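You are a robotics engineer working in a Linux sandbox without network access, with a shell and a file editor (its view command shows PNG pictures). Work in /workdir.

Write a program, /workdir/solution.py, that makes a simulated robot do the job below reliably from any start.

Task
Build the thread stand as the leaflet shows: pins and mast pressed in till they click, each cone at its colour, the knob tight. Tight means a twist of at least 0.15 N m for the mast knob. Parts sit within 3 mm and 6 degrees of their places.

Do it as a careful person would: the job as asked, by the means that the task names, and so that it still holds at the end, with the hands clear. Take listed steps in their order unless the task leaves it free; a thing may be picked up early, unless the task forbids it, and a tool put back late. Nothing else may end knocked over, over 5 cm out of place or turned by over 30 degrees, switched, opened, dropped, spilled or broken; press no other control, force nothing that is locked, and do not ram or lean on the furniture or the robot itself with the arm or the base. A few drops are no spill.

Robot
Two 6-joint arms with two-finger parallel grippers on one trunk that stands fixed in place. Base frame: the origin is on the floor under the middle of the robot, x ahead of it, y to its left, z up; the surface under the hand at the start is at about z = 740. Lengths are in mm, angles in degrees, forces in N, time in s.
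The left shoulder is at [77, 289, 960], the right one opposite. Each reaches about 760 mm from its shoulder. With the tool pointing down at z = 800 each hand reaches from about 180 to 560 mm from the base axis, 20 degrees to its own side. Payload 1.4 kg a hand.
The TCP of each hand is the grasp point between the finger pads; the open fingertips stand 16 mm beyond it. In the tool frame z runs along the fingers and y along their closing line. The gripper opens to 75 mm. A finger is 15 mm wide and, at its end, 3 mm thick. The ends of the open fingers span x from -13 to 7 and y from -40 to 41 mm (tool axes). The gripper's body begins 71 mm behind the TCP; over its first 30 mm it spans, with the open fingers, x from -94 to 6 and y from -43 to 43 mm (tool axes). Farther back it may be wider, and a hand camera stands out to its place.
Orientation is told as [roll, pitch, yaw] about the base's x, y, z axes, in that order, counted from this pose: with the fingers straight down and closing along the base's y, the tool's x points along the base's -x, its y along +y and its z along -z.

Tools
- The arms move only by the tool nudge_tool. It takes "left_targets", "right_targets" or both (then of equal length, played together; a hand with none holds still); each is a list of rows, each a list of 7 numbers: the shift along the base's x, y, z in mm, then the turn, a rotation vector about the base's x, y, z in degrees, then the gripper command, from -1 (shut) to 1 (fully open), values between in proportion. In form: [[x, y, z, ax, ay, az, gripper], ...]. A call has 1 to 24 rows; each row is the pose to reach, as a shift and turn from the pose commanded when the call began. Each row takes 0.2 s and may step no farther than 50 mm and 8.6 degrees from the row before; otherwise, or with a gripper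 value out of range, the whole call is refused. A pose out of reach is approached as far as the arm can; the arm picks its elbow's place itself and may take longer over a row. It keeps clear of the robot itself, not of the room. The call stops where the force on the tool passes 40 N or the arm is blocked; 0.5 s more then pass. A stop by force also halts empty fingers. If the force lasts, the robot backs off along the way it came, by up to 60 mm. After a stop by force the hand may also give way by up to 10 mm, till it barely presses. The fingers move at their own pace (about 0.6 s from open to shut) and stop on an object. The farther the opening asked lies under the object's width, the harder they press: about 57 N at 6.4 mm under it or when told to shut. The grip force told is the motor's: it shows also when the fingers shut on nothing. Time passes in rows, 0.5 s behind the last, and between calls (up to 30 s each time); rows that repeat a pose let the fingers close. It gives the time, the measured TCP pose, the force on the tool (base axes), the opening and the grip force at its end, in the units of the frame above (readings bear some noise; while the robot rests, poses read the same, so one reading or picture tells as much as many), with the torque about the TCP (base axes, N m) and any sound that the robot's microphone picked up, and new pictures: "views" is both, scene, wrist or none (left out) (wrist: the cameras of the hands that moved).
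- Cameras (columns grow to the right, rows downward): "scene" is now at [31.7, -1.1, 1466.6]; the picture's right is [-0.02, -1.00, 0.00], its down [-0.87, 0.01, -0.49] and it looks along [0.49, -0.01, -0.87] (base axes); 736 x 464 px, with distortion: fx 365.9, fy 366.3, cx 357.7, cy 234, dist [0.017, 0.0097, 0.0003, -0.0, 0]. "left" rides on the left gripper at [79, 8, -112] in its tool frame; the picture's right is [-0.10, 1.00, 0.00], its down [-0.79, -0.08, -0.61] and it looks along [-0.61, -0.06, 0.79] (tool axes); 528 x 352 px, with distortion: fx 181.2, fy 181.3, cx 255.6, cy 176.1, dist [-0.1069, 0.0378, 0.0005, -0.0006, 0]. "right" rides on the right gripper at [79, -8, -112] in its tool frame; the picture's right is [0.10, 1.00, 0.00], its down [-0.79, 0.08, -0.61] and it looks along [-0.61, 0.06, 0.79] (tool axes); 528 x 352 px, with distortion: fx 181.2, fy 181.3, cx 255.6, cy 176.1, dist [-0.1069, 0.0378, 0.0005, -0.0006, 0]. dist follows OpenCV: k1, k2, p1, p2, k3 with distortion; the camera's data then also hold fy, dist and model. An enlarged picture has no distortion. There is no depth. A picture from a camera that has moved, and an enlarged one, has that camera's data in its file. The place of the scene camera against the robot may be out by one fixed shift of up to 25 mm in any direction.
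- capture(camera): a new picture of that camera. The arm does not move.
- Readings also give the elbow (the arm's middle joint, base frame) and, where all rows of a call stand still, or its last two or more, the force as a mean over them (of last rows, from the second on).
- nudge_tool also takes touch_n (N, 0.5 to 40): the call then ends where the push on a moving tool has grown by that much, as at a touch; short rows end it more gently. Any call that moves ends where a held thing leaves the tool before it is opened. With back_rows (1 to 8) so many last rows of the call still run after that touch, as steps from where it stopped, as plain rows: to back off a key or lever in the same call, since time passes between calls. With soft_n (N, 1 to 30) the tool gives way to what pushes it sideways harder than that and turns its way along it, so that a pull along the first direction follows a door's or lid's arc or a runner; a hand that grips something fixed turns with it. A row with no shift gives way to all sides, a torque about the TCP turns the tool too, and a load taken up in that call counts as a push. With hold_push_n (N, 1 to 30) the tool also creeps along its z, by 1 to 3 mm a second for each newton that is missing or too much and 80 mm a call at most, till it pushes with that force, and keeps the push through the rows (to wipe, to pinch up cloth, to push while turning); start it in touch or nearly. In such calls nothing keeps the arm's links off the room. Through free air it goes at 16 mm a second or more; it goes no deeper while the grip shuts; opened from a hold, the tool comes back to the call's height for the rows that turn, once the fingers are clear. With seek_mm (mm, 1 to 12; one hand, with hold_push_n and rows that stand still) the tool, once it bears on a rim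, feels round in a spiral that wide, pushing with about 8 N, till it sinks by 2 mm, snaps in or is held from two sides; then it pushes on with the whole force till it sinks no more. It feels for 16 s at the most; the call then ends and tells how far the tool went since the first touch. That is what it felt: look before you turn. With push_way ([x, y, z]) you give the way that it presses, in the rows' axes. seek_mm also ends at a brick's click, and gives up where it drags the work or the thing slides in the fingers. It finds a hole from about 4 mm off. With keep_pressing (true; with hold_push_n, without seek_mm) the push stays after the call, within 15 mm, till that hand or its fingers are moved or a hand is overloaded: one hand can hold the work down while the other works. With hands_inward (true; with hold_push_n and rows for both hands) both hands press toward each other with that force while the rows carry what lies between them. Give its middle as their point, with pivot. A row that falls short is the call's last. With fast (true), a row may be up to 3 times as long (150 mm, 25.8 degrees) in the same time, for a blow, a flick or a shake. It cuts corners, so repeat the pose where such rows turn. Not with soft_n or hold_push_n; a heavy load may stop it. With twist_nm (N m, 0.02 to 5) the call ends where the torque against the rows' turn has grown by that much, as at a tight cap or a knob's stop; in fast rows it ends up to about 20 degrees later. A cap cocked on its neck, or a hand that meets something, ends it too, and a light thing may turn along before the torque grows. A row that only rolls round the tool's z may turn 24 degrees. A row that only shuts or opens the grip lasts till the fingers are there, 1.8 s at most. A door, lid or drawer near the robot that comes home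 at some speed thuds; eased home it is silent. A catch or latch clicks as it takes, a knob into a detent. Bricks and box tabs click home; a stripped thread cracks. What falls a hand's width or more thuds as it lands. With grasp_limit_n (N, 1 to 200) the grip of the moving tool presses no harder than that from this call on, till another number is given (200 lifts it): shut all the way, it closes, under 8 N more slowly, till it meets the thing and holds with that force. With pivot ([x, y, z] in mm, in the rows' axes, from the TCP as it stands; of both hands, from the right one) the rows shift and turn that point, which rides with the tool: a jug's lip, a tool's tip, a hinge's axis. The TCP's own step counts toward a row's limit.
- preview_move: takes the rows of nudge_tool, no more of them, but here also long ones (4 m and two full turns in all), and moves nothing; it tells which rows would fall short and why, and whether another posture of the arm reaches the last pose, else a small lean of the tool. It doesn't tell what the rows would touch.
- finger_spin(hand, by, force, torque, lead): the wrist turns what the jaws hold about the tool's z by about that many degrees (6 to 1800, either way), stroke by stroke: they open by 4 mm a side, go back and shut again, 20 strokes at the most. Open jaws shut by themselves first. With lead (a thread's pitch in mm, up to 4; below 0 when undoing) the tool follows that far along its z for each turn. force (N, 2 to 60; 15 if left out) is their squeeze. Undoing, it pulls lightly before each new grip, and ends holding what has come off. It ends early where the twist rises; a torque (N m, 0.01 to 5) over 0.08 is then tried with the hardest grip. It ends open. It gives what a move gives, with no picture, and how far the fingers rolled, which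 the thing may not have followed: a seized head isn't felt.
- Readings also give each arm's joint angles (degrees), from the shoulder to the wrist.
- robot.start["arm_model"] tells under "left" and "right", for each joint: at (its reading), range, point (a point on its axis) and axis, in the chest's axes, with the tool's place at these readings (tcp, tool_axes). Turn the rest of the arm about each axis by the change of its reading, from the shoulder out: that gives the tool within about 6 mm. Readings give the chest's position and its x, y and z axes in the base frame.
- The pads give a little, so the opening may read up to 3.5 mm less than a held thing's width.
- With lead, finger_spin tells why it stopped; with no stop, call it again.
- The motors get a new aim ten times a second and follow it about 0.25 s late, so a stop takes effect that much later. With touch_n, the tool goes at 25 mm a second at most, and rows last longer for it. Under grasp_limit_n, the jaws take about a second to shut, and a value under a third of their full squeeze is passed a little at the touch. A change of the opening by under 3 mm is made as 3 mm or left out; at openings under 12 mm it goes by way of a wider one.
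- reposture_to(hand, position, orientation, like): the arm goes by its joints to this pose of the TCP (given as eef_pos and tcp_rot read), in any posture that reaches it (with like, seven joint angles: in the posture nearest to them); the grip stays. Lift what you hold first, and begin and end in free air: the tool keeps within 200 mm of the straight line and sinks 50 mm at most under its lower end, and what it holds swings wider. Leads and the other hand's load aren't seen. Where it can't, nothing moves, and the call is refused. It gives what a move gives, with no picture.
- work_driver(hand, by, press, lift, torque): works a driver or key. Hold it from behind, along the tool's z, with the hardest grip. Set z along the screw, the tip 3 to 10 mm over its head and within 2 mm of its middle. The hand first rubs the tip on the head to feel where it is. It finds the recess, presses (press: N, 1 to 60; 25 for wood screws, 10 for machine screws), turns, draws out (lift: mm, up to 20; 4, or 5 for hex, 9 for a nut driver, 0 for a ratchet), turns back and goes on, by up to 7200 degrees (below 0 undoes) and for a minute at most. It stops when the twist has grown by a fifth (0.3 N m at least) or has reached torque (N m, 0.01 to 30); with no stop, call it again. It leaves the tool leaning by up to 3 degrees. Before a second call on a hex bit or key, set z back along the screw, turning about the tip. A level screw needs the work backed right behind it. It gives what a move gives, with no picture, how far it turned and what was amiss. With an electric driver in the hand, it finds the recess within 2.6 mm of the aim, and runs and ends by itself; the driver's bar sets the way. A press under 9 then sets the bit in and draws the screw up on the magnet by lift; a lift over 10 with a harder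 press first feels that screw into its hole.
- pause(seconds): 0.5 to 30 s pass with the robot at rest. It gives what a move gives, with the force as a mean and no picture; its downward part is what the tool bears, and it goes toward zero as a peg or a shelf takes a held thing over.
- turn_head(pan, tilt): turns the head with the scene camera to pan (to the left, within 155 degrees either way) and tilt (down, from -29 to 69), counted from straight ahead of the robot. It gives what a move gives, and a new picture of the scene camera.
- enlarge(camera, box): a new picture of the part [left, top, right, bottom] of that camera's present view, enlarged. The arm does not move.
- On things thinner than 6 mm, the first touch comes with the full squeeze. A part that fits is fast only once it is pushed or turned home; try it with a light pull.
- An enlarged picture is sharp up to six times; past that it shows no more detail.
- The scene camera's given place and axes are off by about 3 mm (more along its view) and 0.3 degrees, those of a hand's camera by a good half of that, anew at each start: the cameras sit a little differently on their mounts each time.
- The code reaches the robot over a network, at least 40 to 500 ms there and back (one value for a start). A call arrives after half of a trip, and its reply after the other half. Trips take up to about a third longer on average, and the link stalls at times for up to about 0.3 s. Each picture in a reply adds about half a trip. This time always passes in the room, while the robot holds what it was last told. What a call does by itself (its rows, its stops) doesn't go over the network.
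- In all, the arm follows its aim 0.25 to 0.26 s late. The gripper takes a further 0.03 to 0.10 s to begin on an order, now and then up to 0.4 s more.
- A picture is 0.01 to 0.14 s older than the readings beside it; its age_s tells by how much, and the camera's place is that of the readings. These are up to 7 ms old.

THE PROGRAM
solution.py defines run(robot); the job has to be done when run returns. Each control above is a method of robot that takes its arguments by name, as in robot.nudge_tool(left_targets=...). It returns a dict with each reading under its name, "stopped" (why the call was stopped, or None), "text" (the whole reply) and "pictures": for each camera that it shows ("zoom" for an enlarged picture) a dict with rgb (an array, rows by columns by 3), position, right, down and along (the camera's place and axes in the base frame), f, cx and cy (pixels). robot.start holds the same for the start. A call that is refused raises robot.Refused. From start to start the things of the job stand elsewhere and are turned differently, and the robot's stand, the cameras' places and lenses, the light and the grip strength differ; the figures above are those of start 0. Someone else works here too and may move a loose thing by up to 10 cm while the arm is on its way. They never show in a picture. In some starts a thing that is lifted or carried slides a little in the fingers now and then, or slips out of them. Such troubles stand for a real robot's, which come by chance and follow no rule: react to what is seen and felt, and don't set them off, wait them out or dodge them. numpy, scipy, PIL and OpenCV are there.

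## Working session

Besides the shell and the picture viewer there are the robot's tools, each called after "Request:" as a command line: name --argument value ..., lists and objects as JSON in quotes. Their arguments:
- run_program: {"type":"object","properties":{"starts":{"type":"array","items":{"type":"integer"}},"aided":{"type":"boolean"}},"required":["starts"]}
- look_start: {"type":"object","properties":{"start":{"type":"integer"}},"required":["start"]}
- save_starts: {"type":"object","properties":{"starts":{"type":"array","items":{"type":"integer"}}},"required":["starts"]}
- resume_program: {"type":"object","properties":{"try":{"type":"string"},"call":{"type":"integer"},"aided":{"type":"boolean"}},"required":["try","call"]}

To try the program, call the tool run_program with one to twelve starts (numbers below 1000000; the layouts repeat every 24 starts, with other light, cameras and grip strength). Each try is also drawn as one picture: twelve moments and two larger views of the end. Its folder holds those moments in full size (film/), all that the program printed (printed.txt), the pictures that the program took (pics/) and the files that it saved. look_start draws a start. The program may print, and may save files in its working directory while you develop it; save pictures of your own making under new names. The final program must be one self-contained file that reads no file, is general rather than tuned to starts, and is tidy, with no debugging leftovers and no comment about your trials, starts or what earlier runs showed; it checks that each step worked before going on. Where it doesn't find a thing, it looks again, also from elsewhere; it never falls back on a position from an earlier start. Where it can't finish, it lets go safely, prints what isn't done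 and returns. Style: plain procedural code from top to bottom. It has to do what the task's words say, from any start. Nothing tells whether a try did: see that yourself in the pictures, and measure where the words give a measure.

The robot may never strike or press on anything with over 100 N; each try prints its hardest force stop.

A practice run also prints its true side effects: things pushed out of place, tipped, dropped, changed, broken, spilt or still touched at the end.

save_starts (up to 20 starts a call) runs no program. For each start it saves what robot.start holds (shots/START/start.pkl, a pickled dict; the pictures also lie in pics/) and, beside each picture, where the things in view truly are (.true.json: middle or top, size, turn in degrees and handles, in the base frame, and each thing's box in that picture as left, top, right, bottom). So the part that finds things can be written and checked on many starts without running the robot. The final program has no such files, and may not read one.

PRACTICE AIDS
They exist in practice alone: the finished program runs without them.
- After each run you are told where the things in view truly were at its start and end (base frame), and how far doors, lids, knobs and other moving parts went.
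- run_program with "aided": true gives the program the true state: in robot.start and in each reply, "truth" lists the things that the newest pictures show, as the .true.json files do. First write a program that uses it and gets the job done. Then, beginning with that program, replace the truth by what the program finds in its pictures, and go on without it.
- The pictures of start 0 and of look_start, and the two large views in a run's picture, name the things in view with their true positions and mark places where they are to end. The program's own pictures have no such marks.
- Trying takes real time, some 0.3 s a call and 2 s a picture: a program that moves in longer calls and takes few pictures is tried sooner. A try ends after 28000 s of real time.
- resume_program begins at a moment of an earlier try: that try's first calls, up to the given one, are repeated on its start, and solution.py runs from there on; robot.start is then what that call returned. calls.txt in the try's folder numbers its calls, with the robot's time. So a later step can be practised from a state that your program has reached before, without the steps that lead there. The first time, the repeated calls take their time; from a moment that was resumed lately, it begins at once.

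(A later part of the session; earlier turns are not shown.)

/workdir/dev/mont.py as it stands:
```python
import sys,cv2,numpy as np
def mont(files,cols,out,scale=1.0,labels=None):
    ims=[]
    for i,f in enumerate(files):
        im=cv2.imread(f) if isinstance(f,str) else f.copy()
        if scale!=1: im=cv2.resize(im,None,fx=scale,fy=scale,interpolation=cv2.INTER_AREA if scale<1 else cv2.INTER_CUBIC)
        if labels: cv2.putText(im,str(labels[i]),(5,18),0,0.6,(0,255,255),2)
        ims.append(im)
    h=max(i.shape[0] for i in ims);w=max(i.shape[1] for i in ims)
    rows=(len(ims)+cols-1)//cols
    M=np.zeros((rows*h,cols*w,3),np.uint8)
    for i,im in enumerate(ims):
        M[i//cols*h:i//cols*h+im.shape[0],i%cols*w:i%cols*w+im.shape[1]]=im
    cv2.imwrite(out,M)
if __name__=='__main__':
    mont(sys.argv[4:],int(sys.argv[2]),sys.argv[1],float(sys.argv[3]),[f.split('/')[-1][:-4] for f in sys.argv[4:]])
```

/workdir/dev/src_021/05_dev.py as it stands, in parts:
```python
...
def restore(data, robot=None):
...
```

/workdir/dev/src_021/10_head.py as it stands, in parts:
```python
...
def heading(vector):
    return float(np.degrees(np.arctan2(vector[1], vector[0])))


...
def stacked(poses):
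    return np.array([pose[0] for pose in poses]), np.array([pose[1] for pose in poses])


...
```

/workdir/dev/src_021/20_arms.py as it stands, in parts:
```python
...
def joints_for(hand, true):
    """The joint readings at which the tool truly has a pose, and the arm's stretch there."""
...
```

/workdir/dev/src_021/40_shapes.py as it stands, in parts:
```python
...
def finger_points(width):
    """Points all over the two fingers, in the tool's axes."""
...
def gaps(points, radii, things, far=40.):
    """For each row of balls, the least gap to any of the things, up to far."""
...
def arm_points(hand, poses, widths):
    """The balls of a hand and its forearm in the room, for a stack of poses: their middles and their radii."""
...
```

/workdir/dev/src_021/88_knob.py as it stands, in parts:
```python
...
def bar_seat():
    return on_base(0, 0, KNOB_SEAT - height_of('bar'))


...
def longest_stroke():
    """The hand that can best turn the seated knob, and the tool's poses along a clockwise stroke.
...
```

```bash
cd /workdir/runs; for s in 31 43 28; do echo == $s; grep -E " stroke [-0-9]| shut |tighten" 021_start$s/log.txt | awk '{n=substr($1,2)+0} n>645' | sed -E 's/ +/ /g; s/ at \[[^]]*\]//; s/\[ /[/g; s/ right| left//; s/ T \[[^,]*,[^,]*, ([^]]*)\]/ T \1/' | awk '/shut/{s=$0; sub(/.*miss /,"",s); sub(/ F.*/,"",s); next} {print $0, " | shut", s}' | cut -c1-170 | head -42; done
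```

```text
== 31
[700 1203s] stroke 5.3 miss [-1.2 1.7 -0.3 -0.1 0.1 0.5] F [-2.4, -2.6, -0.1] T 0.02 w 24.1 g 28.5  | shut [-0.1 -0.3 0. 0.6 -0.1 0.3]
[709 1219s] stroke 5.2 miss [-0. -0.2 0.7 0.2 -0.5 0.9] F [-4.3, -2.5, 2.6] T 0.07 w 23.8 g 28.2  | shut [0.1 -0.7 1.3 -0.2 0.3 -0.2]
[716 1232s] stroke 5.0 miss [-0.6 0.3 -0.1 0. -0.5 1. ] F [-2.7, -1.6, 1.1] T 0.08 w 23.8 g 28.8  | shut [0.1 -0.2 0. -0.2 0.2 0.2]
[723 1245s] stroke 4.9 miss [0.3 1. 2.7 -0. -0.8 1.1] F [-3.9, -2.0, 2.2] T 0.05 w 23.8 g 29.2  | shut [1.2 0.3 3.2 0.2 -0.1 0.3]
[729 1256s] stroke 4.7 miss [-0.4 1.7 -2.1 0.6 -0.1 1.1] F [-2.2, -1.2, 0.8] T 0.06 w 24.1 g 28.0  | shut [-0. 0.5 -2.4 -0. 0.4 0.4]
[735 1267s] stroke 4.6 miss [-0.9 0.1 -1.7 0.6 -0.2 1.2] F [-3.5, -1.9, 0.8] T 0.01 w 23.8 g 27.7  | shut [-0.4 -0.1 -0.9 -0.1 0.6 0. ]
[741 1278s] stroke 4.4 miss [-0.5 0.5 -0.7 0.4 -0.5 1.1] F [-4.4, -1.7, 2.1] T 0.05 w 23.8 g 29.5  | shut [0. 0.4 -0.2 -0.1 0.1 0.4]
[748 1291s] stroke 4.3 miss [0.1 0.1 -1.5 0.2 -0.5 1.4] F [-3.0, -1.2, 1.0] T 0.06 w 23.8 g 28.9  | shut [0.8 0.1 -1. 0.1 0.4 0.3]
[755 1304s] stroke 4.1 miss [1.5 0.3 1.7 0. -0.7 1.2] F [-4.6, -1.8, 2.4] T 0.06 w 24.1 g 29.2  | shut [1.6 0.9 1.5 0.2 -0.2 0.2]
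[763 1318s] stroke 4.0 miss [-1.4 0.3 -1.5 0.4 -0.2 1.1] F [-3.4, -1.3, 2.2] T 0.05 w 24.1 g 29.1  | shut [-0.2 -1. -1.3 -0.2 0.9 0.2]
[769 1329s] stroke 3.8 miss [1.3 0.7 0.8 0.2 -0.7 0.8] F [-4.2, -1.8, 3.6] T 0.09 w 23.4 g 27.6  | shut [1.4 0.4 1.8 0.5 -0.1 0.4]
[776 1342s] stroke 3.7 miss [0.3 0.3 1.8 -0.2 -0.5 1.3] F [-3.5, -1.4, 1.9] T 0.02 w 23.8 g 26.8  | shut [0.8 0.3 2.2 0. -0. 0.4]
[782 1353s] stroke 3.5 miss [-0.4 0.5 0.1 0. -0.2 1.1] F [-4.1, -0.8, 0.9] T 0.04 w 24.1 g 28.9  | shut [-0.1 0.5 0.5 0.1 -0. 0.3]
[788 1364s] stroke 3.4 miss [-1. 0.6 -2.1 0.2 -0.2 1.1] F [-3.5, -1.1, 0.1] T 0.09 w 24.1 g 27.9  | shut [0. -0.5 -1.9 -0.1 0.5 0.1]
[794 1376s] stroke 3.2 miss [-1.9 2.2 -1.3 0.4 0.3 0.8] F [-3.0, -1.6, -0.7] T 0.05 w 23.8 g 28.2  | shut [-0.5 -0.6 -0.9 -0.1 0.3 0. ]
[799 1385s] stroke 3.1 miss [-2.6 1.9 -2.5 0.6 0.4 0.8] F [-2.4, -1.5, -1.0] T 0.08 w 23.8 g 28.2  | shut [-0.9 -1.6 -2.8 -0.3 0.3 0.3]
[804 1395s] stroke 2.9 miss [-1.1 0.6 -0. 0.3 -0.1 1.3] F [-1.4, -0.3, 0.1] T 0.07 w 24.1 g 28.9  | shut [-0.6 -0.3 -0.3 -0. 0.1 0.3]
[809 1404s] stroke 2.8 miss [-0.6 0.8 0.4 0.2 -0.1 1.1] F [-2.7, -0.7, -0.5] T 0.09 w 24.1 g 28.4  | shut [0.1 -0.4 0.1 -0.1 0.1 0.6]
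[814 1414s] stroke 2.6 miss [-0.9 1. 0.3 0.4 0.1 0.9] F [-4.5, -2.2, -0.3] T 0.06 w 23.8 g 27.9  | shut [-0.7 -0.2 0. -0.2 0.1 0.3]
[819 1424s] stroke 2.5 miss [-1.3 1.8 -0.7 0.6 0.1 0.8] F [-4.9, -1.8, 0.2] T 0.07 w 23.8 g 30.1  | shut [-0.6 -0.6 -1. -0. 0.3 0.3]
[824 1434s] stroke 2.3 miss [-1.6 1.4 -0.9 0.3 -0.1 1.1] F [-3.0, -2.2, 0.1] T 0.06 w 23.8 g 28.4  | shut [-1. -0.7 -1.1 -0.2 0.3 0.4]
[830 1445s] stroke 2.2 miss [0.1 0.4 -0.7 0.2 -0.3 1.5] F [-2.4, -1.7, -0.7] T 0.09 w 24.1 g 29.1  | shut [0.5 0.2 -0.4 0.1 0.2 0.4]
[838 1459s] stroke 2.0 miss [0.1 2.2 1.4 0.3 -0.4 0.9] F [-4.6, -2.9, 0.7] T 0.06 w 23.8 g 28.8  | shut [1. 0.7 1.5 0.5 0.1 0.6]
[844 1471s] stroke 1.9 miss [-1.2 1.7 0.2 0.3 -0.3 1.3] F [-4.4, -2.1, 0.8] T 0.05 w 23.8 g 29.1  | shut [-0.4 0.1 -0.3 0. 0.2 0.5]
[849 1481s] stroke 1.7 miss [-0.7 2.1 -0. 0.3 0.1 1. ] F [-4.8, -3.7, -0.1] T 0.07 w 23.8 g 28.6  | shut [0.1 -0.8 -0.6 0. 0. 0.8]
[854 1491s] stroke 1.6 miss [-1.2 1.5 0.1 -0.3 -0.3 1.6] F [-2.6, -1.2, 0.2] T 0.07 w 23.8 g 29.1  | shut [-0. -0.1 -0.2 -0. -0.1 0.8]
[859 1501s] stroke 1.4 miss [-0.6 1.7 0.2 0.2 -0.5 1.3] F [-2.9, -1.1, 0.4] T 0.09 w 24.1 g 28.0  | shut [0.2 0.7 -0.2 -0. -0. 0.8]
[864 1511s] stroke 1.3 miss [-0.7 1. -0.9 0.2 0.1 1.4] F [-3.6, -1.8, -0.5] T 0.07 w 23.8 g 27.8  | shut [-0.1 0. -1.4 -0. 0.1 0.7]
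[869 1521s] stroke 1.1 miss [-0.6 0.7 -1.3 -0.1 0. 1.6] F [-1.0, -2.0, 0.7] T 0.07 w 23.8 g 29.3  | shut [-0.1 0.3 -2.2 -0.1 0.2 0.5]
[874 1530s] stroke 1.0 miss [-0.7 0.7 0.5 -0. 0. 1.4] F [-3.7, -1.6, 0.0] T 0.07 w 23.8 g 27.7  | shut [0.1 -0.1 0.1 -0. 0.1 0.7]
[879 1540s] stroke 0.8 miss [-0.7 1.7 -0. 0.1 -0. 1.1] F [-3.6, -2.2, 0.2] T 0.05 w 24.1 g 28.4  | shut [0.6 -0.1 -0.4 -0.1 0.1 0.5]
[884 1550s] stroke 0.7 miss [-0.6 0.8 0.2 0.1 0.1 1.4] F [-3.5, -1.5, 0.0] T 0.09 w 24.1 g 28.3  | shut [-0.2 -0.2 -0.1 -0.2 -0.1 0.7]
[889 1560s] stroke 0.5 miss [-0.1 0.3 -0.1 0.1 -0.4 1. ] F [-3.9, -2.1, 0.5] T 0.09 w 23.8 g 28.3  | shut [-0.7 1. 0.1 0.2 0.1 0.8]
[897 1575s] stroke 0.4 miss [-0.5 0.4 -0.3 0.2 -0.5 1.2] F [-2.8, -1.6, 1.4] T 0.07 w 23.8 g 28.9  | shut [-0.1 -0.1 -0.1 -0. 0.4 0.5]
[903 1586s] stroke 0.2 miss [0.5 0.8 -0.1 0.1 -0.9 1.1] F [-3.9, -2.2, 1.9] T 0.05 w 24.1 g 28.4  | shut [1. 0.8 0.6 0.2 -0.1 0.7]
[910 1599s] stroke 0.1 miss [-1.6 1.9 -2.2 0.4 0.5 1.1] F [-3.3, -1.5, -1.2] T 0.05 w 24.1 g 29.2  | shut [-0.5 -1. -1.7 -0.2 0. 0.8]
[921 1617s] stroke -0.1 miss [0.8 2. 3.7 -0.1 -0.8 1.1] F [-3.3, -1.8, 1.0] T 0.08 w 23.8 g 28.0  | shut [1.4 1.3 3.7 0.4 -0.4 0.9]
[928 1630s] stroke -0.2 miss [-0.4 1.2 -0.1 -0. -0.1 1.4] F [-3.5, -1.7, -0.2] T 0.06 w 23.8 g 29.0  | shut [0.7 -0.2 -0.7 0.2 -0.3 0.9]
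[933 1639s] stroke -0.4 miss [0.3 0.9 0.4 -0.1 -0.2 1.2] F [-2.9, -2.2, 0.1] T 0.07 w 23.8 g 29.2  | shut [0.8 -0. 0. 0.1 -0.2 0.7]
[938 1649s] stroke -0.5 miss [-1.2 1. -1. 0.2 0. 1.5] F [-2.9, -1.0, -0.2] T 0.09 w 24.1 g 28.8  | shut [-0.4 -0.4 -1.3 -0.1 0.2 0.5]
[943 1659s] stroke -0.6 miss [1.2 0.4 0. -0.1 -0.3 0.1] F [2.1, 1.6, 3.2] T -0.16 w 23.8 g 27.4  | shut [0.4 -0.1 -0.7 -0.2 0.1 0.6]
[951 1671s] tighten 0.06 miss [-1. 1.4 -1.7 0.1 -0.3 1.8] F [4.3, 1.6, 1.8] T 0.27 w 23.8 g 50.2  | shut [-0.4 -0.7 -1.3 0. 0.1 0.2]
== 43
[693 981s] stroke 5.2 miss [-1.2 1.2 1.7 -0.8 -0. 0.5] F [-3.8, -2.6, -0.1] T 0.08 w 24.2 g 29.6  | shut [0.6 0.8 1.8 0.7 -0.3 0.1]
[701 997s] stroke 4.9 miss [-2.5 0.7 -2.4 0.3 -0.2 1.3] F [-2.2, -1.5, -0.3] T 0.05 w 23.9 g 28.8  | shut [-0.5 -0.2 -1.8 0.1 0.2 0.2]
[708 1012s] stroke 4.6 miss [-1.1 -1.1 0.6 -0.1 -1. 1.6] F [-2.8, -0.3, 2.5] T 0.09 w 23.5 g 29.3  | shut [0.7 0.8 0.6 0.3 0. 0.5]
[719 1032s] stroke 4.2 miss [-1.8 2.9 -0.7 -0.1 1. 0.6] F [-3.5, -3.2, 0.6] T 0.04 w 23.7 g 28.7  | shut [1. -1. -0.9 0.2 -0.2 0.3]
[729 1051s] stroke 3.9 miss [-1.7 -0.2 0.2 -0.3 -0.3 1.2] F [-3.7, -1.5, 2.1] T 0.06 w 23.9 g 28.3  | shut [1. -0.6 0.5 0.1 -0.1 0.3]
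[735 1064s] stroke 3.6 miss [-2.2 0.6 -1.4 -0.3 -0.6 1.3] F [-3.1, -1.8, 2.1] T 0.04 w 24.2 g 29.4  | shut [-0.2 -0.1 -0.7 0.1 0. 0.9]
[745 1083s] stroke 3.3 miss [-1.6 1. -2.4 0.1 -0.2 0.9] F [-3.2, -0.9, 2.6] T 0.06 w 23.7 g 28.5  | shut [0.3 0.4 -2. -0.1 -0.2 0.8]
[751 1097s] stroke 3.0 miss [-1.1 0.3 0.9 -0.4 -0.7 1.1] F [-3.3, -0.8, 1.5] T 0.06 w 23.5 g 29.5  | shut [0.5 0.5 0.8 0.3 -0.2 0.6]
[757 1111s] stroke 2.7 miss [-1.9 0.7 -1.4 0.1 -0.4 1.7] F [-2.3, -0.1, 0.2] T 0.03 w 23.9 g 28.1  | shut [0.7 0.4 -0.9 -0.1 -0.1 0.7]
[766 1128s] stroke 2.3 miss [-4. 3.4 -3.4 0.5 0.8 1.4] F [-2.7, -2.3, -0.2] T 0.07 w 24.2 g 29.3  | shut [-0.3 -1.3 -3. -0.3 -0.3 1. ]
[773 1143s] stroke 2.0 miss [-1.6 0.8 0. 0.1 0.5 1.2] F [-3.0, -2.8, -0.7] T 0.04 w 23.9 g 27.9  | shut [0.6 -0.7 -0.1 0.3 -0.4 0.5]
[778 1156s] stroke 1.7 miss [-1.6 0.4 0.3 -0.3 0.6 1.4] F [-2.8, -1.8, -1.7] T 0.06 w 23.7 g 28.8  | shut [0.6 -1. -0.6 0.2 -0.3 0.3]
[783 1169s] stroke 1.4 miss [-2.3 0.2 -0.1 0.2 -0.6 1.7] F [-2.1, -0.2, 1.8] T 0.11 w 23.9 g 29.1  | shut [0.1 -0.1 0.2 0.8 -0.2 1. ]
[807 1205s] stroke 1.1 miss [-1.6 0.2 2.3 -0.2 0.5 1.3] F [-2.8, -2.0, -1.5] T 0.08 w 23.7 g 28.7  | shut [0.8 -0.3 1.7 -0.1 -0.7 0.1]
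[813 1219s] stroke 0.8 miss [-0.9 0.7 1.4 -0.2 -0.2 0.9] F [-2.9, -2.2, 0.0] T 0.05 w 23.9 g 29.0  | shut [0.6 1.4 1.4 0.5 -0.2 -0. ]
[818 1231s] stroke 0.6 miss [-1.4 -0.5 -3.5 -0.5 0. -0.8] F [1.7, 0.9, 3.5] T -0.13 w 23.7 g 28.9  | shut [0.4 -1. -3.4 -0.1 -0.1 0.5]
[825 1240s] tighten 0.06 miss [1. 1.5 0.6 1.1 -0.3 1.2] F [3.2, 0.6, 2.6] T 0.09 w 23.7 g 43.9  | shut [1.2 0.2 1.2 0.4 -0.6 0.7]
[826 1241s] tighten 0.06 miss [0.8 2.1 0.6 1. -0.5 1.5] F [4.3, 0.6, 2.4] T 0.06 w 23.7 g 44.2  | shut [1.2 0.2 1.2 0.4 -0.6 0.7]
[827 1242s] tighten 0.06 miss [0.7 2. 0.7 0.9 -0.8 1.3] F [3.2, 0.6, 1.6] T 0.06 w 23.7 g 43.8  | shut [1.2 0.2 1.2 0.4 -0.6 0.7]
[828 1243s] tighten 0.06 miss [0.8 1.8 1. 0.9 -0.7 1.4] F [2.2, 1.4, 1.7] T 0.07 w 23.7 g 43.9  | shut [1.2 0.2 1.2 0.4 -0.6 0.7]
[829 1244s] tighten 0.06 miss [0.7 1.7 1. 0.9 -0.5 1.5] F [4.0, 0.4, 1.7] T 0.08 w 23.7 g 43.7  | shut [1.2 0.2 1.2 0.4 -0.6 0.7]
[830 1245s] tighten 0.06 miss [0.5 2.2 1. 0.6 -0.3 1.4] F [3.0, 1.0, 1.7] T 0.03 w 23.7 g 44.1  | shut [1.2 0.2 1.2 0.4 -0.6 0.7]
[831 1246s] tighten 0.06 miss [0.4 2.4 1. 0.7 -0.5 1.3] F [-0.8, 0.1, -1.2] T 0.03 w 23.7 g 43.0  | shut [1.2 0.2 1.2 0.4 -0.6 0.7]
[832 1247s] tighten 0.06 miss [0.8 2.1 0.8 0.7 -0.4 1.5] F [2.7, 0.0, 1.8] T 0.04 w 23.7 g 43.7  | shut [1.2 0.2 1.2 0.4 -0.6 0.7]
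[833 1248s] tighten 0.06 miss [0.9 1.4 0.9 0.6 -0.6 1.2] F [2.8, 0.7, 2.1] T 0.08 w 23.7 g 43.9  | shut [1.2 0.2 1.2 0.4 -0.6 0.7]
[834 1249s] tighten 0.06 miss [1. 1.3 0.7 0.8 -0.6 1.6] F [2.6, 0.3, 3.1] T 0.05 w 23.7 g 43.9  | shut [1.2 0.2 1.2 0.4 -0.6 0.7]
[843 1266s] stroke 0.3 miss [-2.9 1.3 -3.1 0.3 0.6 1.7] F [0.7, 0.7, -0.1] T 0.08 w 23.7 g 28.9  | shut [0.5 -0.6 -3.1 -0.6 0.7 0.4]
[850 1281s] stroke -0.0 miss [-1.7 0.9 -0.4 0.4 0.1 1.5] F [-2.1, -1.2, 0.2] T 0.07 w 23.9 g 28.8  | shut [0.6 0.6 -1.1 -0. 0.2 0.2]
[856 1294s] stroke -0.4 miss [-2.6 0.7 0.2 0. -0.3 1.7] F [-2.8, -1.7, 1.3] T 0.09 w 24.2 g 29.8  | shut [0.7 -0.6 0.3 0.1 0.2 0.3]
[863 1307s] stroke -0.4 miss [1.2 -0.5 -0.1 0.1 -0.6 0.5] F [-3.9, -0.9, -3.0] T -0.23 w 23.7 g 28.6  | shut [1. 1.1 -0.7 0.5 0.1 0.6]
[870 1315s] tighten 0.06 miss [0.3 0.1 -0. 0.3 -0.4 1.2] F [6.5, 1.3, 0.4] T 0.27 w 23.7 g 42.5  | shut [1.1 -0.6 0.2 -0. -0. -0. ]
[871 1316s] tighten 0.06 miss [0.2 1.4 -0. 0.4 -0.4 1.6] F [5.5, 0.7, 0.6] T 0.3 w 23.7 g 42.7  | shut [1.1 -0.6 0.2 -0. -0. -0. ]
[872 1317s] tighten 0.06 miss [0. 1.7 0. 0.4 -0.5 1.5] F [5.6, 1.1, 0.2] T 0.33 w 23.7 g 42.6  | shut [1.1 -0.6 0.2 -0. -0. -0. ]
[873 1318s] tighten 0.06 miss [-0.2 1.3 -0. 0.4 -0.5 1.6] F [3.7, -0.4, 0.0] T 0.37 w 23.7 g 42.4  | shut [1.1 -0.6 0.2 -0. -0. -0. ]
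[879 1325s] tighten 0.06 miss [-0.7 0.8 0.8 0.7 -0.4 1.1] F [3.8, -1.6, 4.2] T 0.21 w 23.7 g 44.8  | shut [-0.3 -0.1 0.9 -0.1 0.1 0. ]
[880 1326s] tighten 0.06 miss [-1. 0.5 0.9 0.8 -0.4 1.2] F [3.5, -1.1, 4.6] T 0.38 w 23.7 g 44.1  | shut [-0.3 -0.1 0.9 -0.1 0.1 0. ]
[909 1379s] stroke -0.1 miss [-0.7 -3.3 -0.7 -0.7 -0.5 0.1] F [-4.0, 0.4, -0.8] T -0.3 w 23.7 g 26.3  | shut [0.3 -1. -0.1 -0. -0.1 -0.1]
[917 1387s] tighten 0.1 miss [0.1 1.6 -0.4 0.6 -0.6 1.2] F [5.1, 0.8, 1.0] T 0.27 w 23.7 g 44.5  | shut [0. 0.5 -0.5 -0.1 0.1 -0.2]
[918 1388s] tighten 0.1 miss [0.4 1.9 -0.5 0.6 -0.7 1.4] F [4.6, 0.5, 1.3] T 0.23 w 23.7 g 42.9  | shut [0. 0.5 -0.5 -0.1 0.1 -0.2]
[919 1390s] tighten 0.1 miss [0.4 1.3 -0.3 0.5 -0.5 1.4] F [2.6, 0.5, -0.3] T 0.23 w 23.7 g 42.4  | shut [0. 0.5 -0.5 -0.1 0.1 -0.2]
[920 1391s] tighten 0.1 miss [0. 1.5 -0.4 0.4 -0.6 1.7] F [2.7, 0.3, -0.2] T 0.29 w 23.7 g 42.9  | shut [0. 0.5 -0.5 -0.1 0.1 -0.2]
[921 1392s] tighten 0.1 miss [-0.3 1.2 -0.3 0.1 -0.8 1.8] F [5.5, 0.4, 2.0] T 0.45 w 23.5 g 42.3  | shut [0. 0.5 -0.5 -0.1 0.1 -0.2]
== 28
[651 913s] stroke 5.2 miss [-0.1 2.1 0.9 -0.2 -0.3 0.9] F [-2.7, -3.3, -1.5] T 0.07 w 23.5 g 26.4  | shut [-0.4 -0.2 0.1 0.3 0.2 -0.1]
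[657 926s] stroke 4.9 miss [1.5 1.7 1. 0. -0.9 1.4] F [-1.2, -2.0, -1.3] T 0.05 w 23.8 g 27.3  | shut [1. 0.5 1.3 0.6 -0.3 -0. ]
[662 937s] stroke 4.7 miss [1.1 2.3 -0.1 0.1 -0.7 1.3] F [-1.0, -1.8, 0.2] T 0.07 w 24.1 g 25.7  | shut [0.8 0.4 -0.4 0.3 -0.2 0.7]
[667 949s] stroke 4.4 miss [-0. 3. -1.4 0.5 -0.3 1.5] F [-2.6, -1.6, 0.5] T 0.06 w 23.8 g 26.5  | shut [-0.6 0.7 -1.8 0.3 0. 0.6]
[672 960s] stroke 4.1 miss [-0.3 2.3 0.6 0.2 -0.1 1.5] F [-2.5, -2.2, -0.8] T 0.06 w 24.1 g 27.1  | shut [-0.7 -0. -0. 0.2 0.1 0.5]
[679 974s] stroke 3.8 miss [1.4 0.4 -0.5 0.7 -1.2 1.6] F [-0.5, -0.3, 0.4] T 0.06 w 24.1 g 27.2  | shut [0.7 0.1 -0.4 0.1 0.3 0.6]
[696 1001s] stroke 3.5 miss [-0.6 2.3 0.5 -1.1 1. 0.9] F [-3.9, -2.3, 0.9] T 0.05 w 23.8 g 27.6  | shut [-1.4 -0.3 0.6 0.5 -0.7 0.6]
[702 1015s] stroke 3.2 miss [0.1 2. 1. 0.4 -0.4 1.5] F [-1.7, -1.4, -0.2] T 0.07 w 24.1 g 27.6  | shut [-0.7 0.6 0.7 -0.1 -0.1 0.5]
[710 1030s] stroke 3.0 miss [-0.2 2.1 -3. 1.1 -0. 1.6] F [-0.6, -0.6, 0.2] T 0.1 w 23.8 g 26.7  | shut [-0.5 0.2 -2.9 -0.5 0.5 0.4]
[716 1043s] stroke 2.7 miss [0.9 1.4 0.1 0.4 -0.4 1. ] F [-2.1, -1.1, 0.1] T 0.06 w 23.8 g 25.4  | shut [0.2 0.6 0.5 0. -0. 0.4]
[722 1055s] stroke 2.4 miss [0.2 1.8 -1.3 0.6 -0.3 1.4] F [-1.2, -2.1, 0.3] T 0.12 w 24.1 g 26.4  | shut [-0.3 0.3 -1.1 -0.1 0.2 0.3]
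[746 1091s] stroke 2.1 miss [0.9 2.2 -0.2 -1.1 0.8 1.1] F [-2.8, -2.2, -1.3] T 0.07 w 24.1 g 26.6  | shut [0.1 -0.2 -0.2 -0.8 -1.2 -0.2]
[752 1104s] stroke 1.8 miss [0.6 2.6 -1.1 -0.1 0.4 1.4] F [1.4, 0.9, -1.1] T 0.07 w 23.8 g 26.9  | shut [0.6 -0.7 -1.7 -0.3 -0.2 0.3]
[758 1117s] stroke 1.5 miss [0.9 2.5 -0.3 0.3 -0.4 1.2] F [-2.0, -1.3, -0.2] T 0.07 w 24.1 g 25.9  | shut [0.4 0.2 0.4 -0.1 -0.2 -0.2]
[763 1128s] stroke 1.3 miss [-0.1 2.8 -0.1 0.6 -0.5 1.3] F [-1.2, -1.3, 0.1] T 0.09 w 24.1 g 26.1  | shut [0.2 -0.5 -1. 0.1 -0.3 0.1]
[768 1140s] stroke 1.0 miss [0. 2.5 0.1 0.2 -0. 1.6] F [-1.4, -1.1, -0.7] T 0.07 w 23.8 g 26.5  | shut [-0.1 0. -0.6 -0.2 -0.2 0.6]
[773 1152s] stroke 0.7 miss [0. 2.7 1.2 0.2 -0.2 1.5] F [-1.1, -2.2, -0.2] T 0.07 w 24.1 g 27.5  | shut [-0.2 0.6 1.2 0.1 -0.1 0.6]
[778 1164s] stroke 0.4 miss [0.7 2.3 1.2 0.1 -0.4 1.6] F [-1.5, -1.1, 0.0] T 0.09 w 23.8 g 26.4  | shut [0.8 0.4 0.7 0. -0.1 0.6]
[783 1175s] stroke 0.1 miss [0.4 1.4 0.3 0.3 -0.6 1.4] F [-1.7, -0.7, 0.5] T 0.07 w 23.8 g 25.3  | shut [-0. 0.3 0.2 -0.1 -0.1 0.7]
[803 1206s] stroke -0.2 miss [-0.4 2.8 1. -0.6 0.6 1.1] F [-1.8, -2.3, -0.6] T 0.06 w 24.1 g 27.3  | shut [-0.3 -0.5 0.8 0. -0.5 -0.2]
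[810 1219s] stroke -0.3 miss [-0.8 1.8 -2.7 0. 0.1 -1.2] F [2.1, 1.3, 2.4] T -0.25 w 23.5 g 25.8  | shut [-0.5 -0.7 -3. 0.3 0.1 -0. ]
[818 1229s] tighten 0.07 miss [-0.6 1.4 -0.5 0.7 -0.5 1.8] F [3.7, 0.6, 3.6] T 0.25 w 23.8 g 43.4  | shut [0. 0.2 -0.1 -0.2 -0.3 1. ]
[819 1230s] tighten 0.07 miss [-0.7 1.8 -0.5 0.8 -0.5 1.7] F [4.2, -0.6, 3.3] T 0.3 w 23.8 g 43.1  | shut [0. 0.2 -0.1 -0.2 -0.3 1. ]
[820 1231s] tighten 0.07 miss [-0.8 1.9 -0.4 0.9 -0.6 1.9] F [4.9, 0.6, 3.3] T 0.3 w 23.8 g 43.8  | shut [0. 0.2 -0.1 -0.2 -0.3 1. ]
[821 1232s] tighten 0.07 miss [-0.8 2.1 -0.4 0.8 -0.6 2.1] F [3.2, -0.9, 3.4] T 0.36 w 23.8 g 43.1  | shut [0. 0.2 -0.1 -0.2 -0.3 1. ]
[822 1233s] tighten 0.07 miss [-0.4 1.8 -0.6 0.8 -0.6 2.3] F [2.3, -0.3, 3.8] T 0.34 w 23.8 g 42.8  | shut [0. 0.2 -0.1 -0.2 -0.3 1. ]
[823 1234s] tighten 0.07 miss [-0.4 2. -0.5 0.6 -0.7 2.7] F [3.3, -0.9, 4.5] T 0.42 w 23.8 g 44.2  | shut [0. 0.2 -0.1 -0.2 -0.3 1. ]
[829 1241s] tighten 0.07 miss [-1. 0.8 -1.8 0.5 -0.6 1.9] F [5.6, 1.8, 1.4] T 0.4 w 23.8 g 43.9  | shut [0.5 -0.8 -1.8 -0.1 -0. -0.1]
```

```bash
cd /workdir/runs/021_start43; ls pics | wc -l; ls pics | grep png | tail -70 | tr '\n' ' '; ls; sed -n 680,700p calls.txt | cut -c1-150
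```

```text
660
648_zoom.png 656_zoom.png 657_zoom.png 668_zoom.png 669_zoom.png 670_zoom.png 671_zoom.png 674_zoom.png 675_zoom.png 685_zoom.png 686_zoom.png 687_zoom.png 689_zoom.png 693_zoom.png 694_zoom.png 696_zoom.png 697_zoom.png 701_zoom.png 702_zoom.png 703_zoom.png 705_zoom.png 707_zoom.png 708_zoom.png 717_zoom.png 718_zoom.png 719_zoom.png 721_zoom.png 726_zoom.png 727_zoom.png 731_zoom.png 732_zoom.png 733_zoom.png 736_zoom.png 739_zoom.png 743_zoom.png 750_zoom.png 758_zoom.png 765_zoom.png 777_zoom.png 787_zoom.png 793_zoom.png 804_zoom.png 810_zoom.png 816_zoom.png 826_zoom.png 833_zoom.png 838_zoom.png 843_zoom.png 857_zoom.png 868_zoom.png 874_zoom.png 879_zoom.png 895_zoom.png 905_zoom.png 912_zoom.png 918_zoom.png 925_zoom.png 935_zoom.png 944_zoom.png 945_zoom.png 948_zoom.png 953_zoom.png 958_zoom.png 961_zoom.png 964_zoom.png 967_zoom.png 972_zoom.png 984_zoom.png 998_zoom.png 999_zoom.png 0008_survey.jpg
0008_survey.pkl
0037_inspect.jpg
0037_inspect.pkl
0038_inspect.jpg
0038_inspect.pkl
0039_inspect.jpg
0039_inspect.pkl
0040_inspect.jpg
0040_inspect.pkl
0040_survey.jpg
0040_survey.pkl
0043_take.jpg
0043_take.pkl
0056_held.jpg
0056_held.pkl
0056_heldH.jpg
0065_gauge.jpg
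0074_inspect.jpg
0074_inspect.pkl
0074_survey.jpg
0074_survey.pkl
0077_take.jpg
0077_take.pkl
0089_held.jpg
0089_held.pkl
0089_heldH.jpg
0100_gauge.jpg
0110_inspect.jpg
0110_inspect.pkl
0110_survey.jpg
0110_survey.pkl
0113_take.jpg
0113_take.pkl
0125_held.jpg
0125_held.pkl
0125_heldH.jpg
0132_gauge.jpg
0140_inspect.jpg
0140_inspect.pkl
0140_survey.jpg
0140_survey.pkl
0143_take.jpg
0143_take.pkl
0153_held.jpg
0153_held.pkl
0153_heldH.jpg
0161_gauge.jpg
0170_inspect.jpg
0170_inspect.pkl
0170_survey.jpg
0170_survey.pkl
0172_inspect.jpg
0172_inspect.pkl
0173_inspect.jpg
0173_inspect.pkl
0174_inspect.jpg
0174_inspect.pkl
0175_inspect.jpg
0175_inspect.pkl
0175_survey.jpg
0175_survey.pkl
0179_take.jpg
0179_take.pkl
0191_held.jpg
0191_held.pkl
0191_heldH.jpg
0200_held.jpg
0200_held.pkl
0206_inspect.jpg
0206_inspect.pkl
0206_survey.jpg
0206_survey.pkl
0210_take.jpg
0210_take.pkl
0222_held.jpg
0222_held.pkl
0222_heldH.jpg
0231_held.jpg
0231_held.pkl
0237_inspect.jpg
0237_inspect.pkl
0237_survey.jpg
0237_survey.pkl
0241_take.jpg
0241_take.pkl
0253_held.jpg
0253_held.pkl
0253_heldH.jpg
0260_held.jpg
0260_held.pkl
0265_held.jpg
0265_held.pkl
0265_heldH.jpg
0274_held.jpg
0274_held.pkl
0281_inspect.jpg
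0281_inspect.pkl
0281_survey.jpg
0281_survey.pkl
0284_take.jpg
0284_take.pkl
0295_held.jpg
0295_held.pkl
0295_heldH.jpg
0302_held.jpg
0302_held.pkl
0309_inspect.jpg
0309_inspect.pkl
0309_survey.jpg
0309_survey.pkl
0311_inspect.jpg
0311_inspect.pkl
0312_inspect.jpg
0312_inspect.pkl
0313_inspect.jpg
0313_inspect.pkl
0314_inspect.jpg
0314_inspect.pkl
0314_survey.jpg
0314_survey.pkl
0317_take.jpg
0317_take.pkl
0327_held.jpg
0327_held.pkl
0327_heldH.jpg
0334_held.jpg
0334_held.pkl
0341_inspect.jpg
0341_inspect.pkl
0341_survey.jpg
0341_survey.pkl
0344_take.jpg
0344_take.pkl
0355_held.jpg
0355_held.pkl
0355_heldH.jpg
0365_held.jpg
0365_held.pkl
0372_inspect.jpg
0372_inspect.pkl
0372_survey.jpg
0372_survey.pkl
0375_take.jpg
0375_take.pkl
0380_inspect.jpg
0380_inspect.pkl
0380_survey.jpg
0380_survey.pkl
0383_take.jpg
0383_take.pkl
0393_held.jpg
0393_held.pkl
0393_heldH.jpg
0400_held.jpg
0400_held.pkl
0406_inspect.jpg
0406_inspect.pkl
0406_survey.jpg
0406_survey.pkl
0408_nolocate.jpg
0409_take.jpg
0409_take.pkl
0420_inspect.jpg
0420_inspect.pkl
0420_survey.jpg
0420_survey.pkl
0422_nolocate.jpg
0423_take.jpg
0423_take.pkl
0433_held.jpg
0433_held.pkl
0433_heldH.jpg
0441_held.jpg
0441_held.pkl
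0447_inspect.jpg
0447_inspect.pkl
0447_survey.jpg
0447_survey.pkl
0449_inspect.jpg
0449_inspect.pkl
0450_inspect.jpg
0450_inspect.pkl
0451_inspect.jpg
0451_inspect.pkl
0452_inspect.jpg
0452_inspect.pkl
0452_survey.jpg
0452_survey.pkl
0456_take.jpg
0456_take.pkl
0467_held.jpg
0467_held.pkl
0467_heldH.jpg
0475_inspect.jpg
0475_inspect.pkl
0475_survey.jpg
0475_survey.pkl
0478_take.jpg
0478_take.pkl
0488_held.jpg
0488_held.pkl
0488_heldH.jpg
0499_inspect.jpg
0499_inspect.pkl
0499_survey.jpg
0499_survey.pkl
0502_nolocate.jpg
0503_take.jpg
0503_take.pkl
0517_held.jpg
0517_held.pkl
0517_heldH.jpg
0526_inspect.jpg
0526_inspect.pkl
0526_survey.jpg
0526_survey.pkl
0529_nolocate.jpg
0530_take.jpg
0530_take.pkl
0542_held.jpg
0542_held.pkl
0542_heldH.jpg
0552_inspect.jpg
0552_inspect.pkl
0552_survey.jpg
0552_survey.pkl
0555_take.jpg
0555_take.pkl
0567_held.jpg
0567_held.pkl
0567_heldH.jpg
0577_inspect.jpg
0577_inspect.pkl
0577_survey.jpg
0577_survey.pkl
0579_inspect.jpg
0579_inspect.pkl
0579_survey.jpg
0579_survey.pkl
0582_take.jpg
0582_take.pkl
0595_held.jpg
0595_held.pkl
0595_heldH.jpg
0606_gauge.jpg
0617_inspect.jpg
0617_inspect.pkl
0617_survey.jpg
0617_survey.pkl
0619_inspect.jpg
0619_inspect.pkl
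0619_survey.jpg
0619_survey.pkl
0623_take.jpg
0623_take.pkl
0635_held.jpg
0635_held.pkl
0635_heldH.jpg
0642_held.jpg
0642_held.pkl
0645_held.jpg
0645_held.pkl
0650_inspect.jpg
0650_inspect.pkl
0650_survey.jpg
0650_survey.pkl
0652_inspect.jpg
0652_inspect.pkl
0652_survey.jpg
0652_survey.pkl
0655_take.jpg
0655_take.pkl
0666_held.jpg
0666_held.pkl
0666_heldH.jpg
0674_held.jpg
0674_held.pkl
0679_inspect.jpg
0679_inspect.pkl
0679_survey.jpg
0679_survey.pkl
0680_bar.jpg
0680_bar.pkl
0885_bar.jpg
0885_bar.pkl
0898_bar.jpg
0898_bar.pkl
0938_bar.jpg
0938_bar.pkl
0952_bar.jpg
0952_bar.pkl
0988_bar.jpg
0988_bar.pkl
1000_bar.jpg
1000_bar.pkl
1032_bar.jpg
1032_bar.pkl
1044_bar.jpg
1044_bar.pkl
1085_bar.jpg
1085_bar.pkl
1097_bar.jpg
1097_bar.pkl
calls.txt
film
film.png
log.txt
pics
printed.txt
solution.py
trace.pkl
680 955.6 s enlarge
681 961.3 s nudge_tool
682 962.7 s nudge_tool
683 962.8 s enlarge
684 968.3 s nudge_tool
685 969.3 s nudge_tool
686 969.4 s enlarge
687 970.5 s nudge_tool
688 971.9 s nudge_tool
689 972.0 s enlarge
690 973.4 s nudge_tool
691 974.6 s nudge_tool
692 976.2 s nudge_tool
693 980.8 s nudge_tool
694 982.1 s nudge_tool
695 986.9 s nudge_tool
696 987.0 s enlarge
697 988.3 s nudge_tool
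698 989.6 s nudge_tool
699 990.8 s nudge_tool
700 992.4 s nudge_tool
```

```bash
cd /workdir/runs/021_start43/pics; python3 /workdir/dev/mont.py /workdir/dev/a.png 4 .42 $(for n in 689 696 703 717 726 733 743 750 758 765 777 787 804 816 826 838 857 868 874 879; do echo ${n}_zoom.png; done); python3 -c "
from PIL import Image; print(Image.open('/workdir/dev/a.png').size)"
```

```text
(1236, 970)
```

View /workdir/dev/a.png

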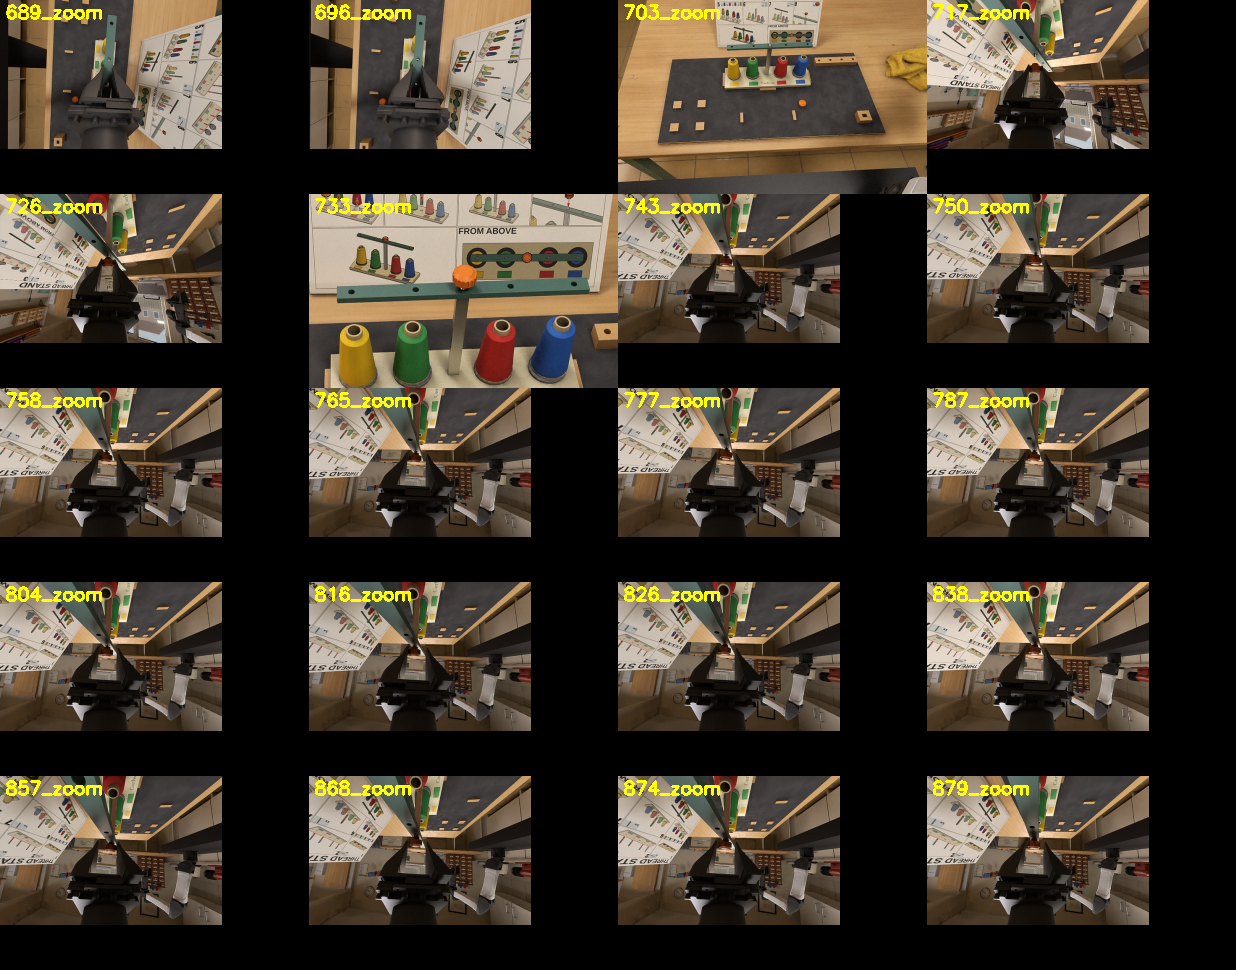

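```bash
cd /workdir/dev; cat off.py; cat > k1.py <<'EOF'
from off import *
import glob
for s in (31,43,44,28):
    f=sorted(glob.glob(f'/workdir/runs/021_start{s}/*_bar.pkl'))[0]; restore(f)
    hand,st=longest_stroke(); P=stacked(st)
    pts,r=arm_points(hand,P,np.full(len(st),39.))
    bar=dict(kind='bar',pose=bar_seat())
    n=len(finger_points(0)[0])*2
    print(s,hand,'tilt',np.degrees(np.arccos(-st[0][1][2,2])),'yaws',heading(st[0][1][:,2]),heading(st[-1][1][:,2]),len(st))
    print('  body gap',gaps(pts[:,n:],r[n:],[bar],60.)); print('  finger gap',gaps(pts[:,:n],r[:n],[bar],60.))
    print('  J',joints_for(hand,st[0])[0],joints_for(hand,st[-1])[0])
EOF
python3 k1.py; cd /workdir/runs/021_start43/pics;  python3 /workdir/dev/mont.py /workdir/dev/a.png 2 1.2 743_zoom.png 816_zoom.png 857_zoom.png 925_zoom.png
```

```text
"""offline harness: from off import *"""
import sys,glob,pickle,os
sys.path.insert(0,'/workdir/dev')
from mont import mont
for f in ['/workdir/dev/src/10_head.py','/workdir/dev/src/05_dev.py']+sorted(glob.glob('/workdir/dev/src/[2-9]*.py')):
    exec(compile(open(f).read(),f,'exec'))
def log(*a): print(*a)
class Fake:
    def __init__(s,start): s.start=start
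def load_start(n):
    st=pickle.load(open(f'/workdir/shots/{n%24}/start.pkl','rb'))
    S.clear(); S.update(robot=Fake(st),reading=st,fixed=[],parts=[],head_error=np.zeros(6)); start_arms(); return st
def survey(n):
    load_start(n); d=pickle.load(open(f'/workdir/runs/006_start{n}/survey.pkl','rb'))
    b=[t for t in d['truth'] if t['name']=='thread guide bar'][0]['centre']; S['true_base']=(np.array([b[0]+170,b[1]-10,769.]),EYE3)
    S['head']=d['scene']; vs=[view_of(p,'scene') for p in d['tiles']+d['close']]
    whole=view_of(d['scene'],'scene')
    S['base']=spot_base(whole); fit_base([whole],(10,10,3,15,.1,.1),(7,5,4,3,2,2))
    for v in vs: v['pose']=displaced(camera_pose(v),S['head_error'])
    S['labels']=('yellow','green','red','blue')
    sh=fit_base(vs[:8],(5,5,1,8,.25,.25),(8,6,4,3,2,1.5),S['labels'])
    for v in vs+[whole]: v['pose']=displaced(camera_pose(v),S['head_error'])
    S['marks']=placed(base_edges(S['labels']),S['base'])
    S['fixed']=[dict(kind='mat',pose=on_base(-70,0,TABLE-DECK)),dict(kind='cleats',pose=on_base(-9.5,0,MAT-DECK)),dict(kind='base',pose=on_base(-9.5,0,MAT-DECK))]
    return d,vs,whole
def from_truth(p): return compose(compose(S['base'],inverse(S['true_base'])),(np.array(p,float),EYE3))
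def draw(view,*sets,box=None,k=1):
    im=np.ascontiguousarray(view['rgb'][:,:,::-1]); o=np.zeros(2)
    if box is not None:
        px=project(view,box); o=np.maximum(px.min(0)-12,0).astype(int); e=(px.max(0)+12).astype(int); im=im[o[1]:e[1],o[0]:e[0]]
        k=min(520/im.shape[0],600/im.shape[1])
    im=cv2.resize(im,None,fx=k,fy=k,interpolation=cv2.INTER_CUBIC)
    for i,e in enumerate(sets):
        for p in project(view,e[:,:3]): cv2.circle(im,tuple(np.round(np.clip((p-o+.5)*k-.5,-999,9999)).astype(int)),1,[(255,0,255),(0,255,0),(0,0,255)][i%3],-1)
    return im
def revive(v):
    v=dict(v); v['image']=cv2.GaussianBlur(v['rgb'].astype(np.float32)/255,(0,0),.6); return v
def over(n):
    load_start(n); d=pickle.load(open(f'/workdir/runs/011_start{n}/over.pkl','rb')); S.update(d['S']); S['grey']={}
    d['whole']=revive(d['whole']); d['over']=revive(d['over']); d['close']=[(t,revive(v)) for t,v in d['close']]; balance(d['over']); return d
31 right tilt 45.00000000000001 yaws 53.99999999999999 0.0 10
  body gap [60. 60. 60. 60. 60. 60. 60. 60. 60. 60.]
  finger gap [8.2 7.1 6.1 5.2 4.6 4.5 4.5 4.5 4.5 4.5]
  J [ 20.8  47.5  53.6  39.7  66.8 -25.1] [ 30.2  46.5  55.5  38.  110.4  22.1]
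43 right tilt 45.0 yaws 78.0 -36.0 20
  body gap [31.1 36.9 45.9 56.8 60.  60.  60.  60.  60.  60.  60.  60.  60.  60.  60.  60.  60.  60.  60.  60. ]
  finger gap [11.1 10.6  9.9  9.1  8.2  7.2  6.1  5.2  4.6  4.5  4.5  4.5  4.5  4.5  4.5  4.5  4.5  4.5  4.5  5.1]
  J [ 14.5  42.3  60.2  54.6  50.7 -59.6] [ 33.1  46.6  52.4  62.  131.2  56.8]
44 right tilt 40.00000000000001 yaws 90.0 -42.0 23
  body gap [40.9 40.9 42.3 47.2 54.9 60.  60.  60.  60.  60.  60.  60.  60.  60.  60.  60.  60.  60.  60.  60.  60.  60.  60. ]
  finger gap [11.4 11.2 10.8 10.2  9.5  8.6  7.6  6.5  5.5  4.7  4.5  4.5  4.5  4.5  4.5  4.5  4.5  4.5  4.5  4.5  4.5  4.7  5.5]
  J [ 16.4  43.9  55.1  73.   53.  -67.3] [ 34.   45.1  52.9  75.3 129.5  73.8]
28 right tilt 45.0 yaws 78.0 -24.000000000000004 18
  body gap [29.9 35.7 44.7 55.7 60.  60.  60.  60.  60.  60.  60.  60.  60.  60.  60.  60.  60.  60. ]
  finger gap [11.  10.6  9.9  9.1  8.1  7.1  6.1  5.1  4.6  4.5  4.5  4.5  4.5  4.5  4.5  4.5  4.5  4.5]
  J [ 20.6  43.6  58.2  48.8  53.8 -50.8] [ 37.5  45.6  54.1  53.7 128.9  49.5]
```

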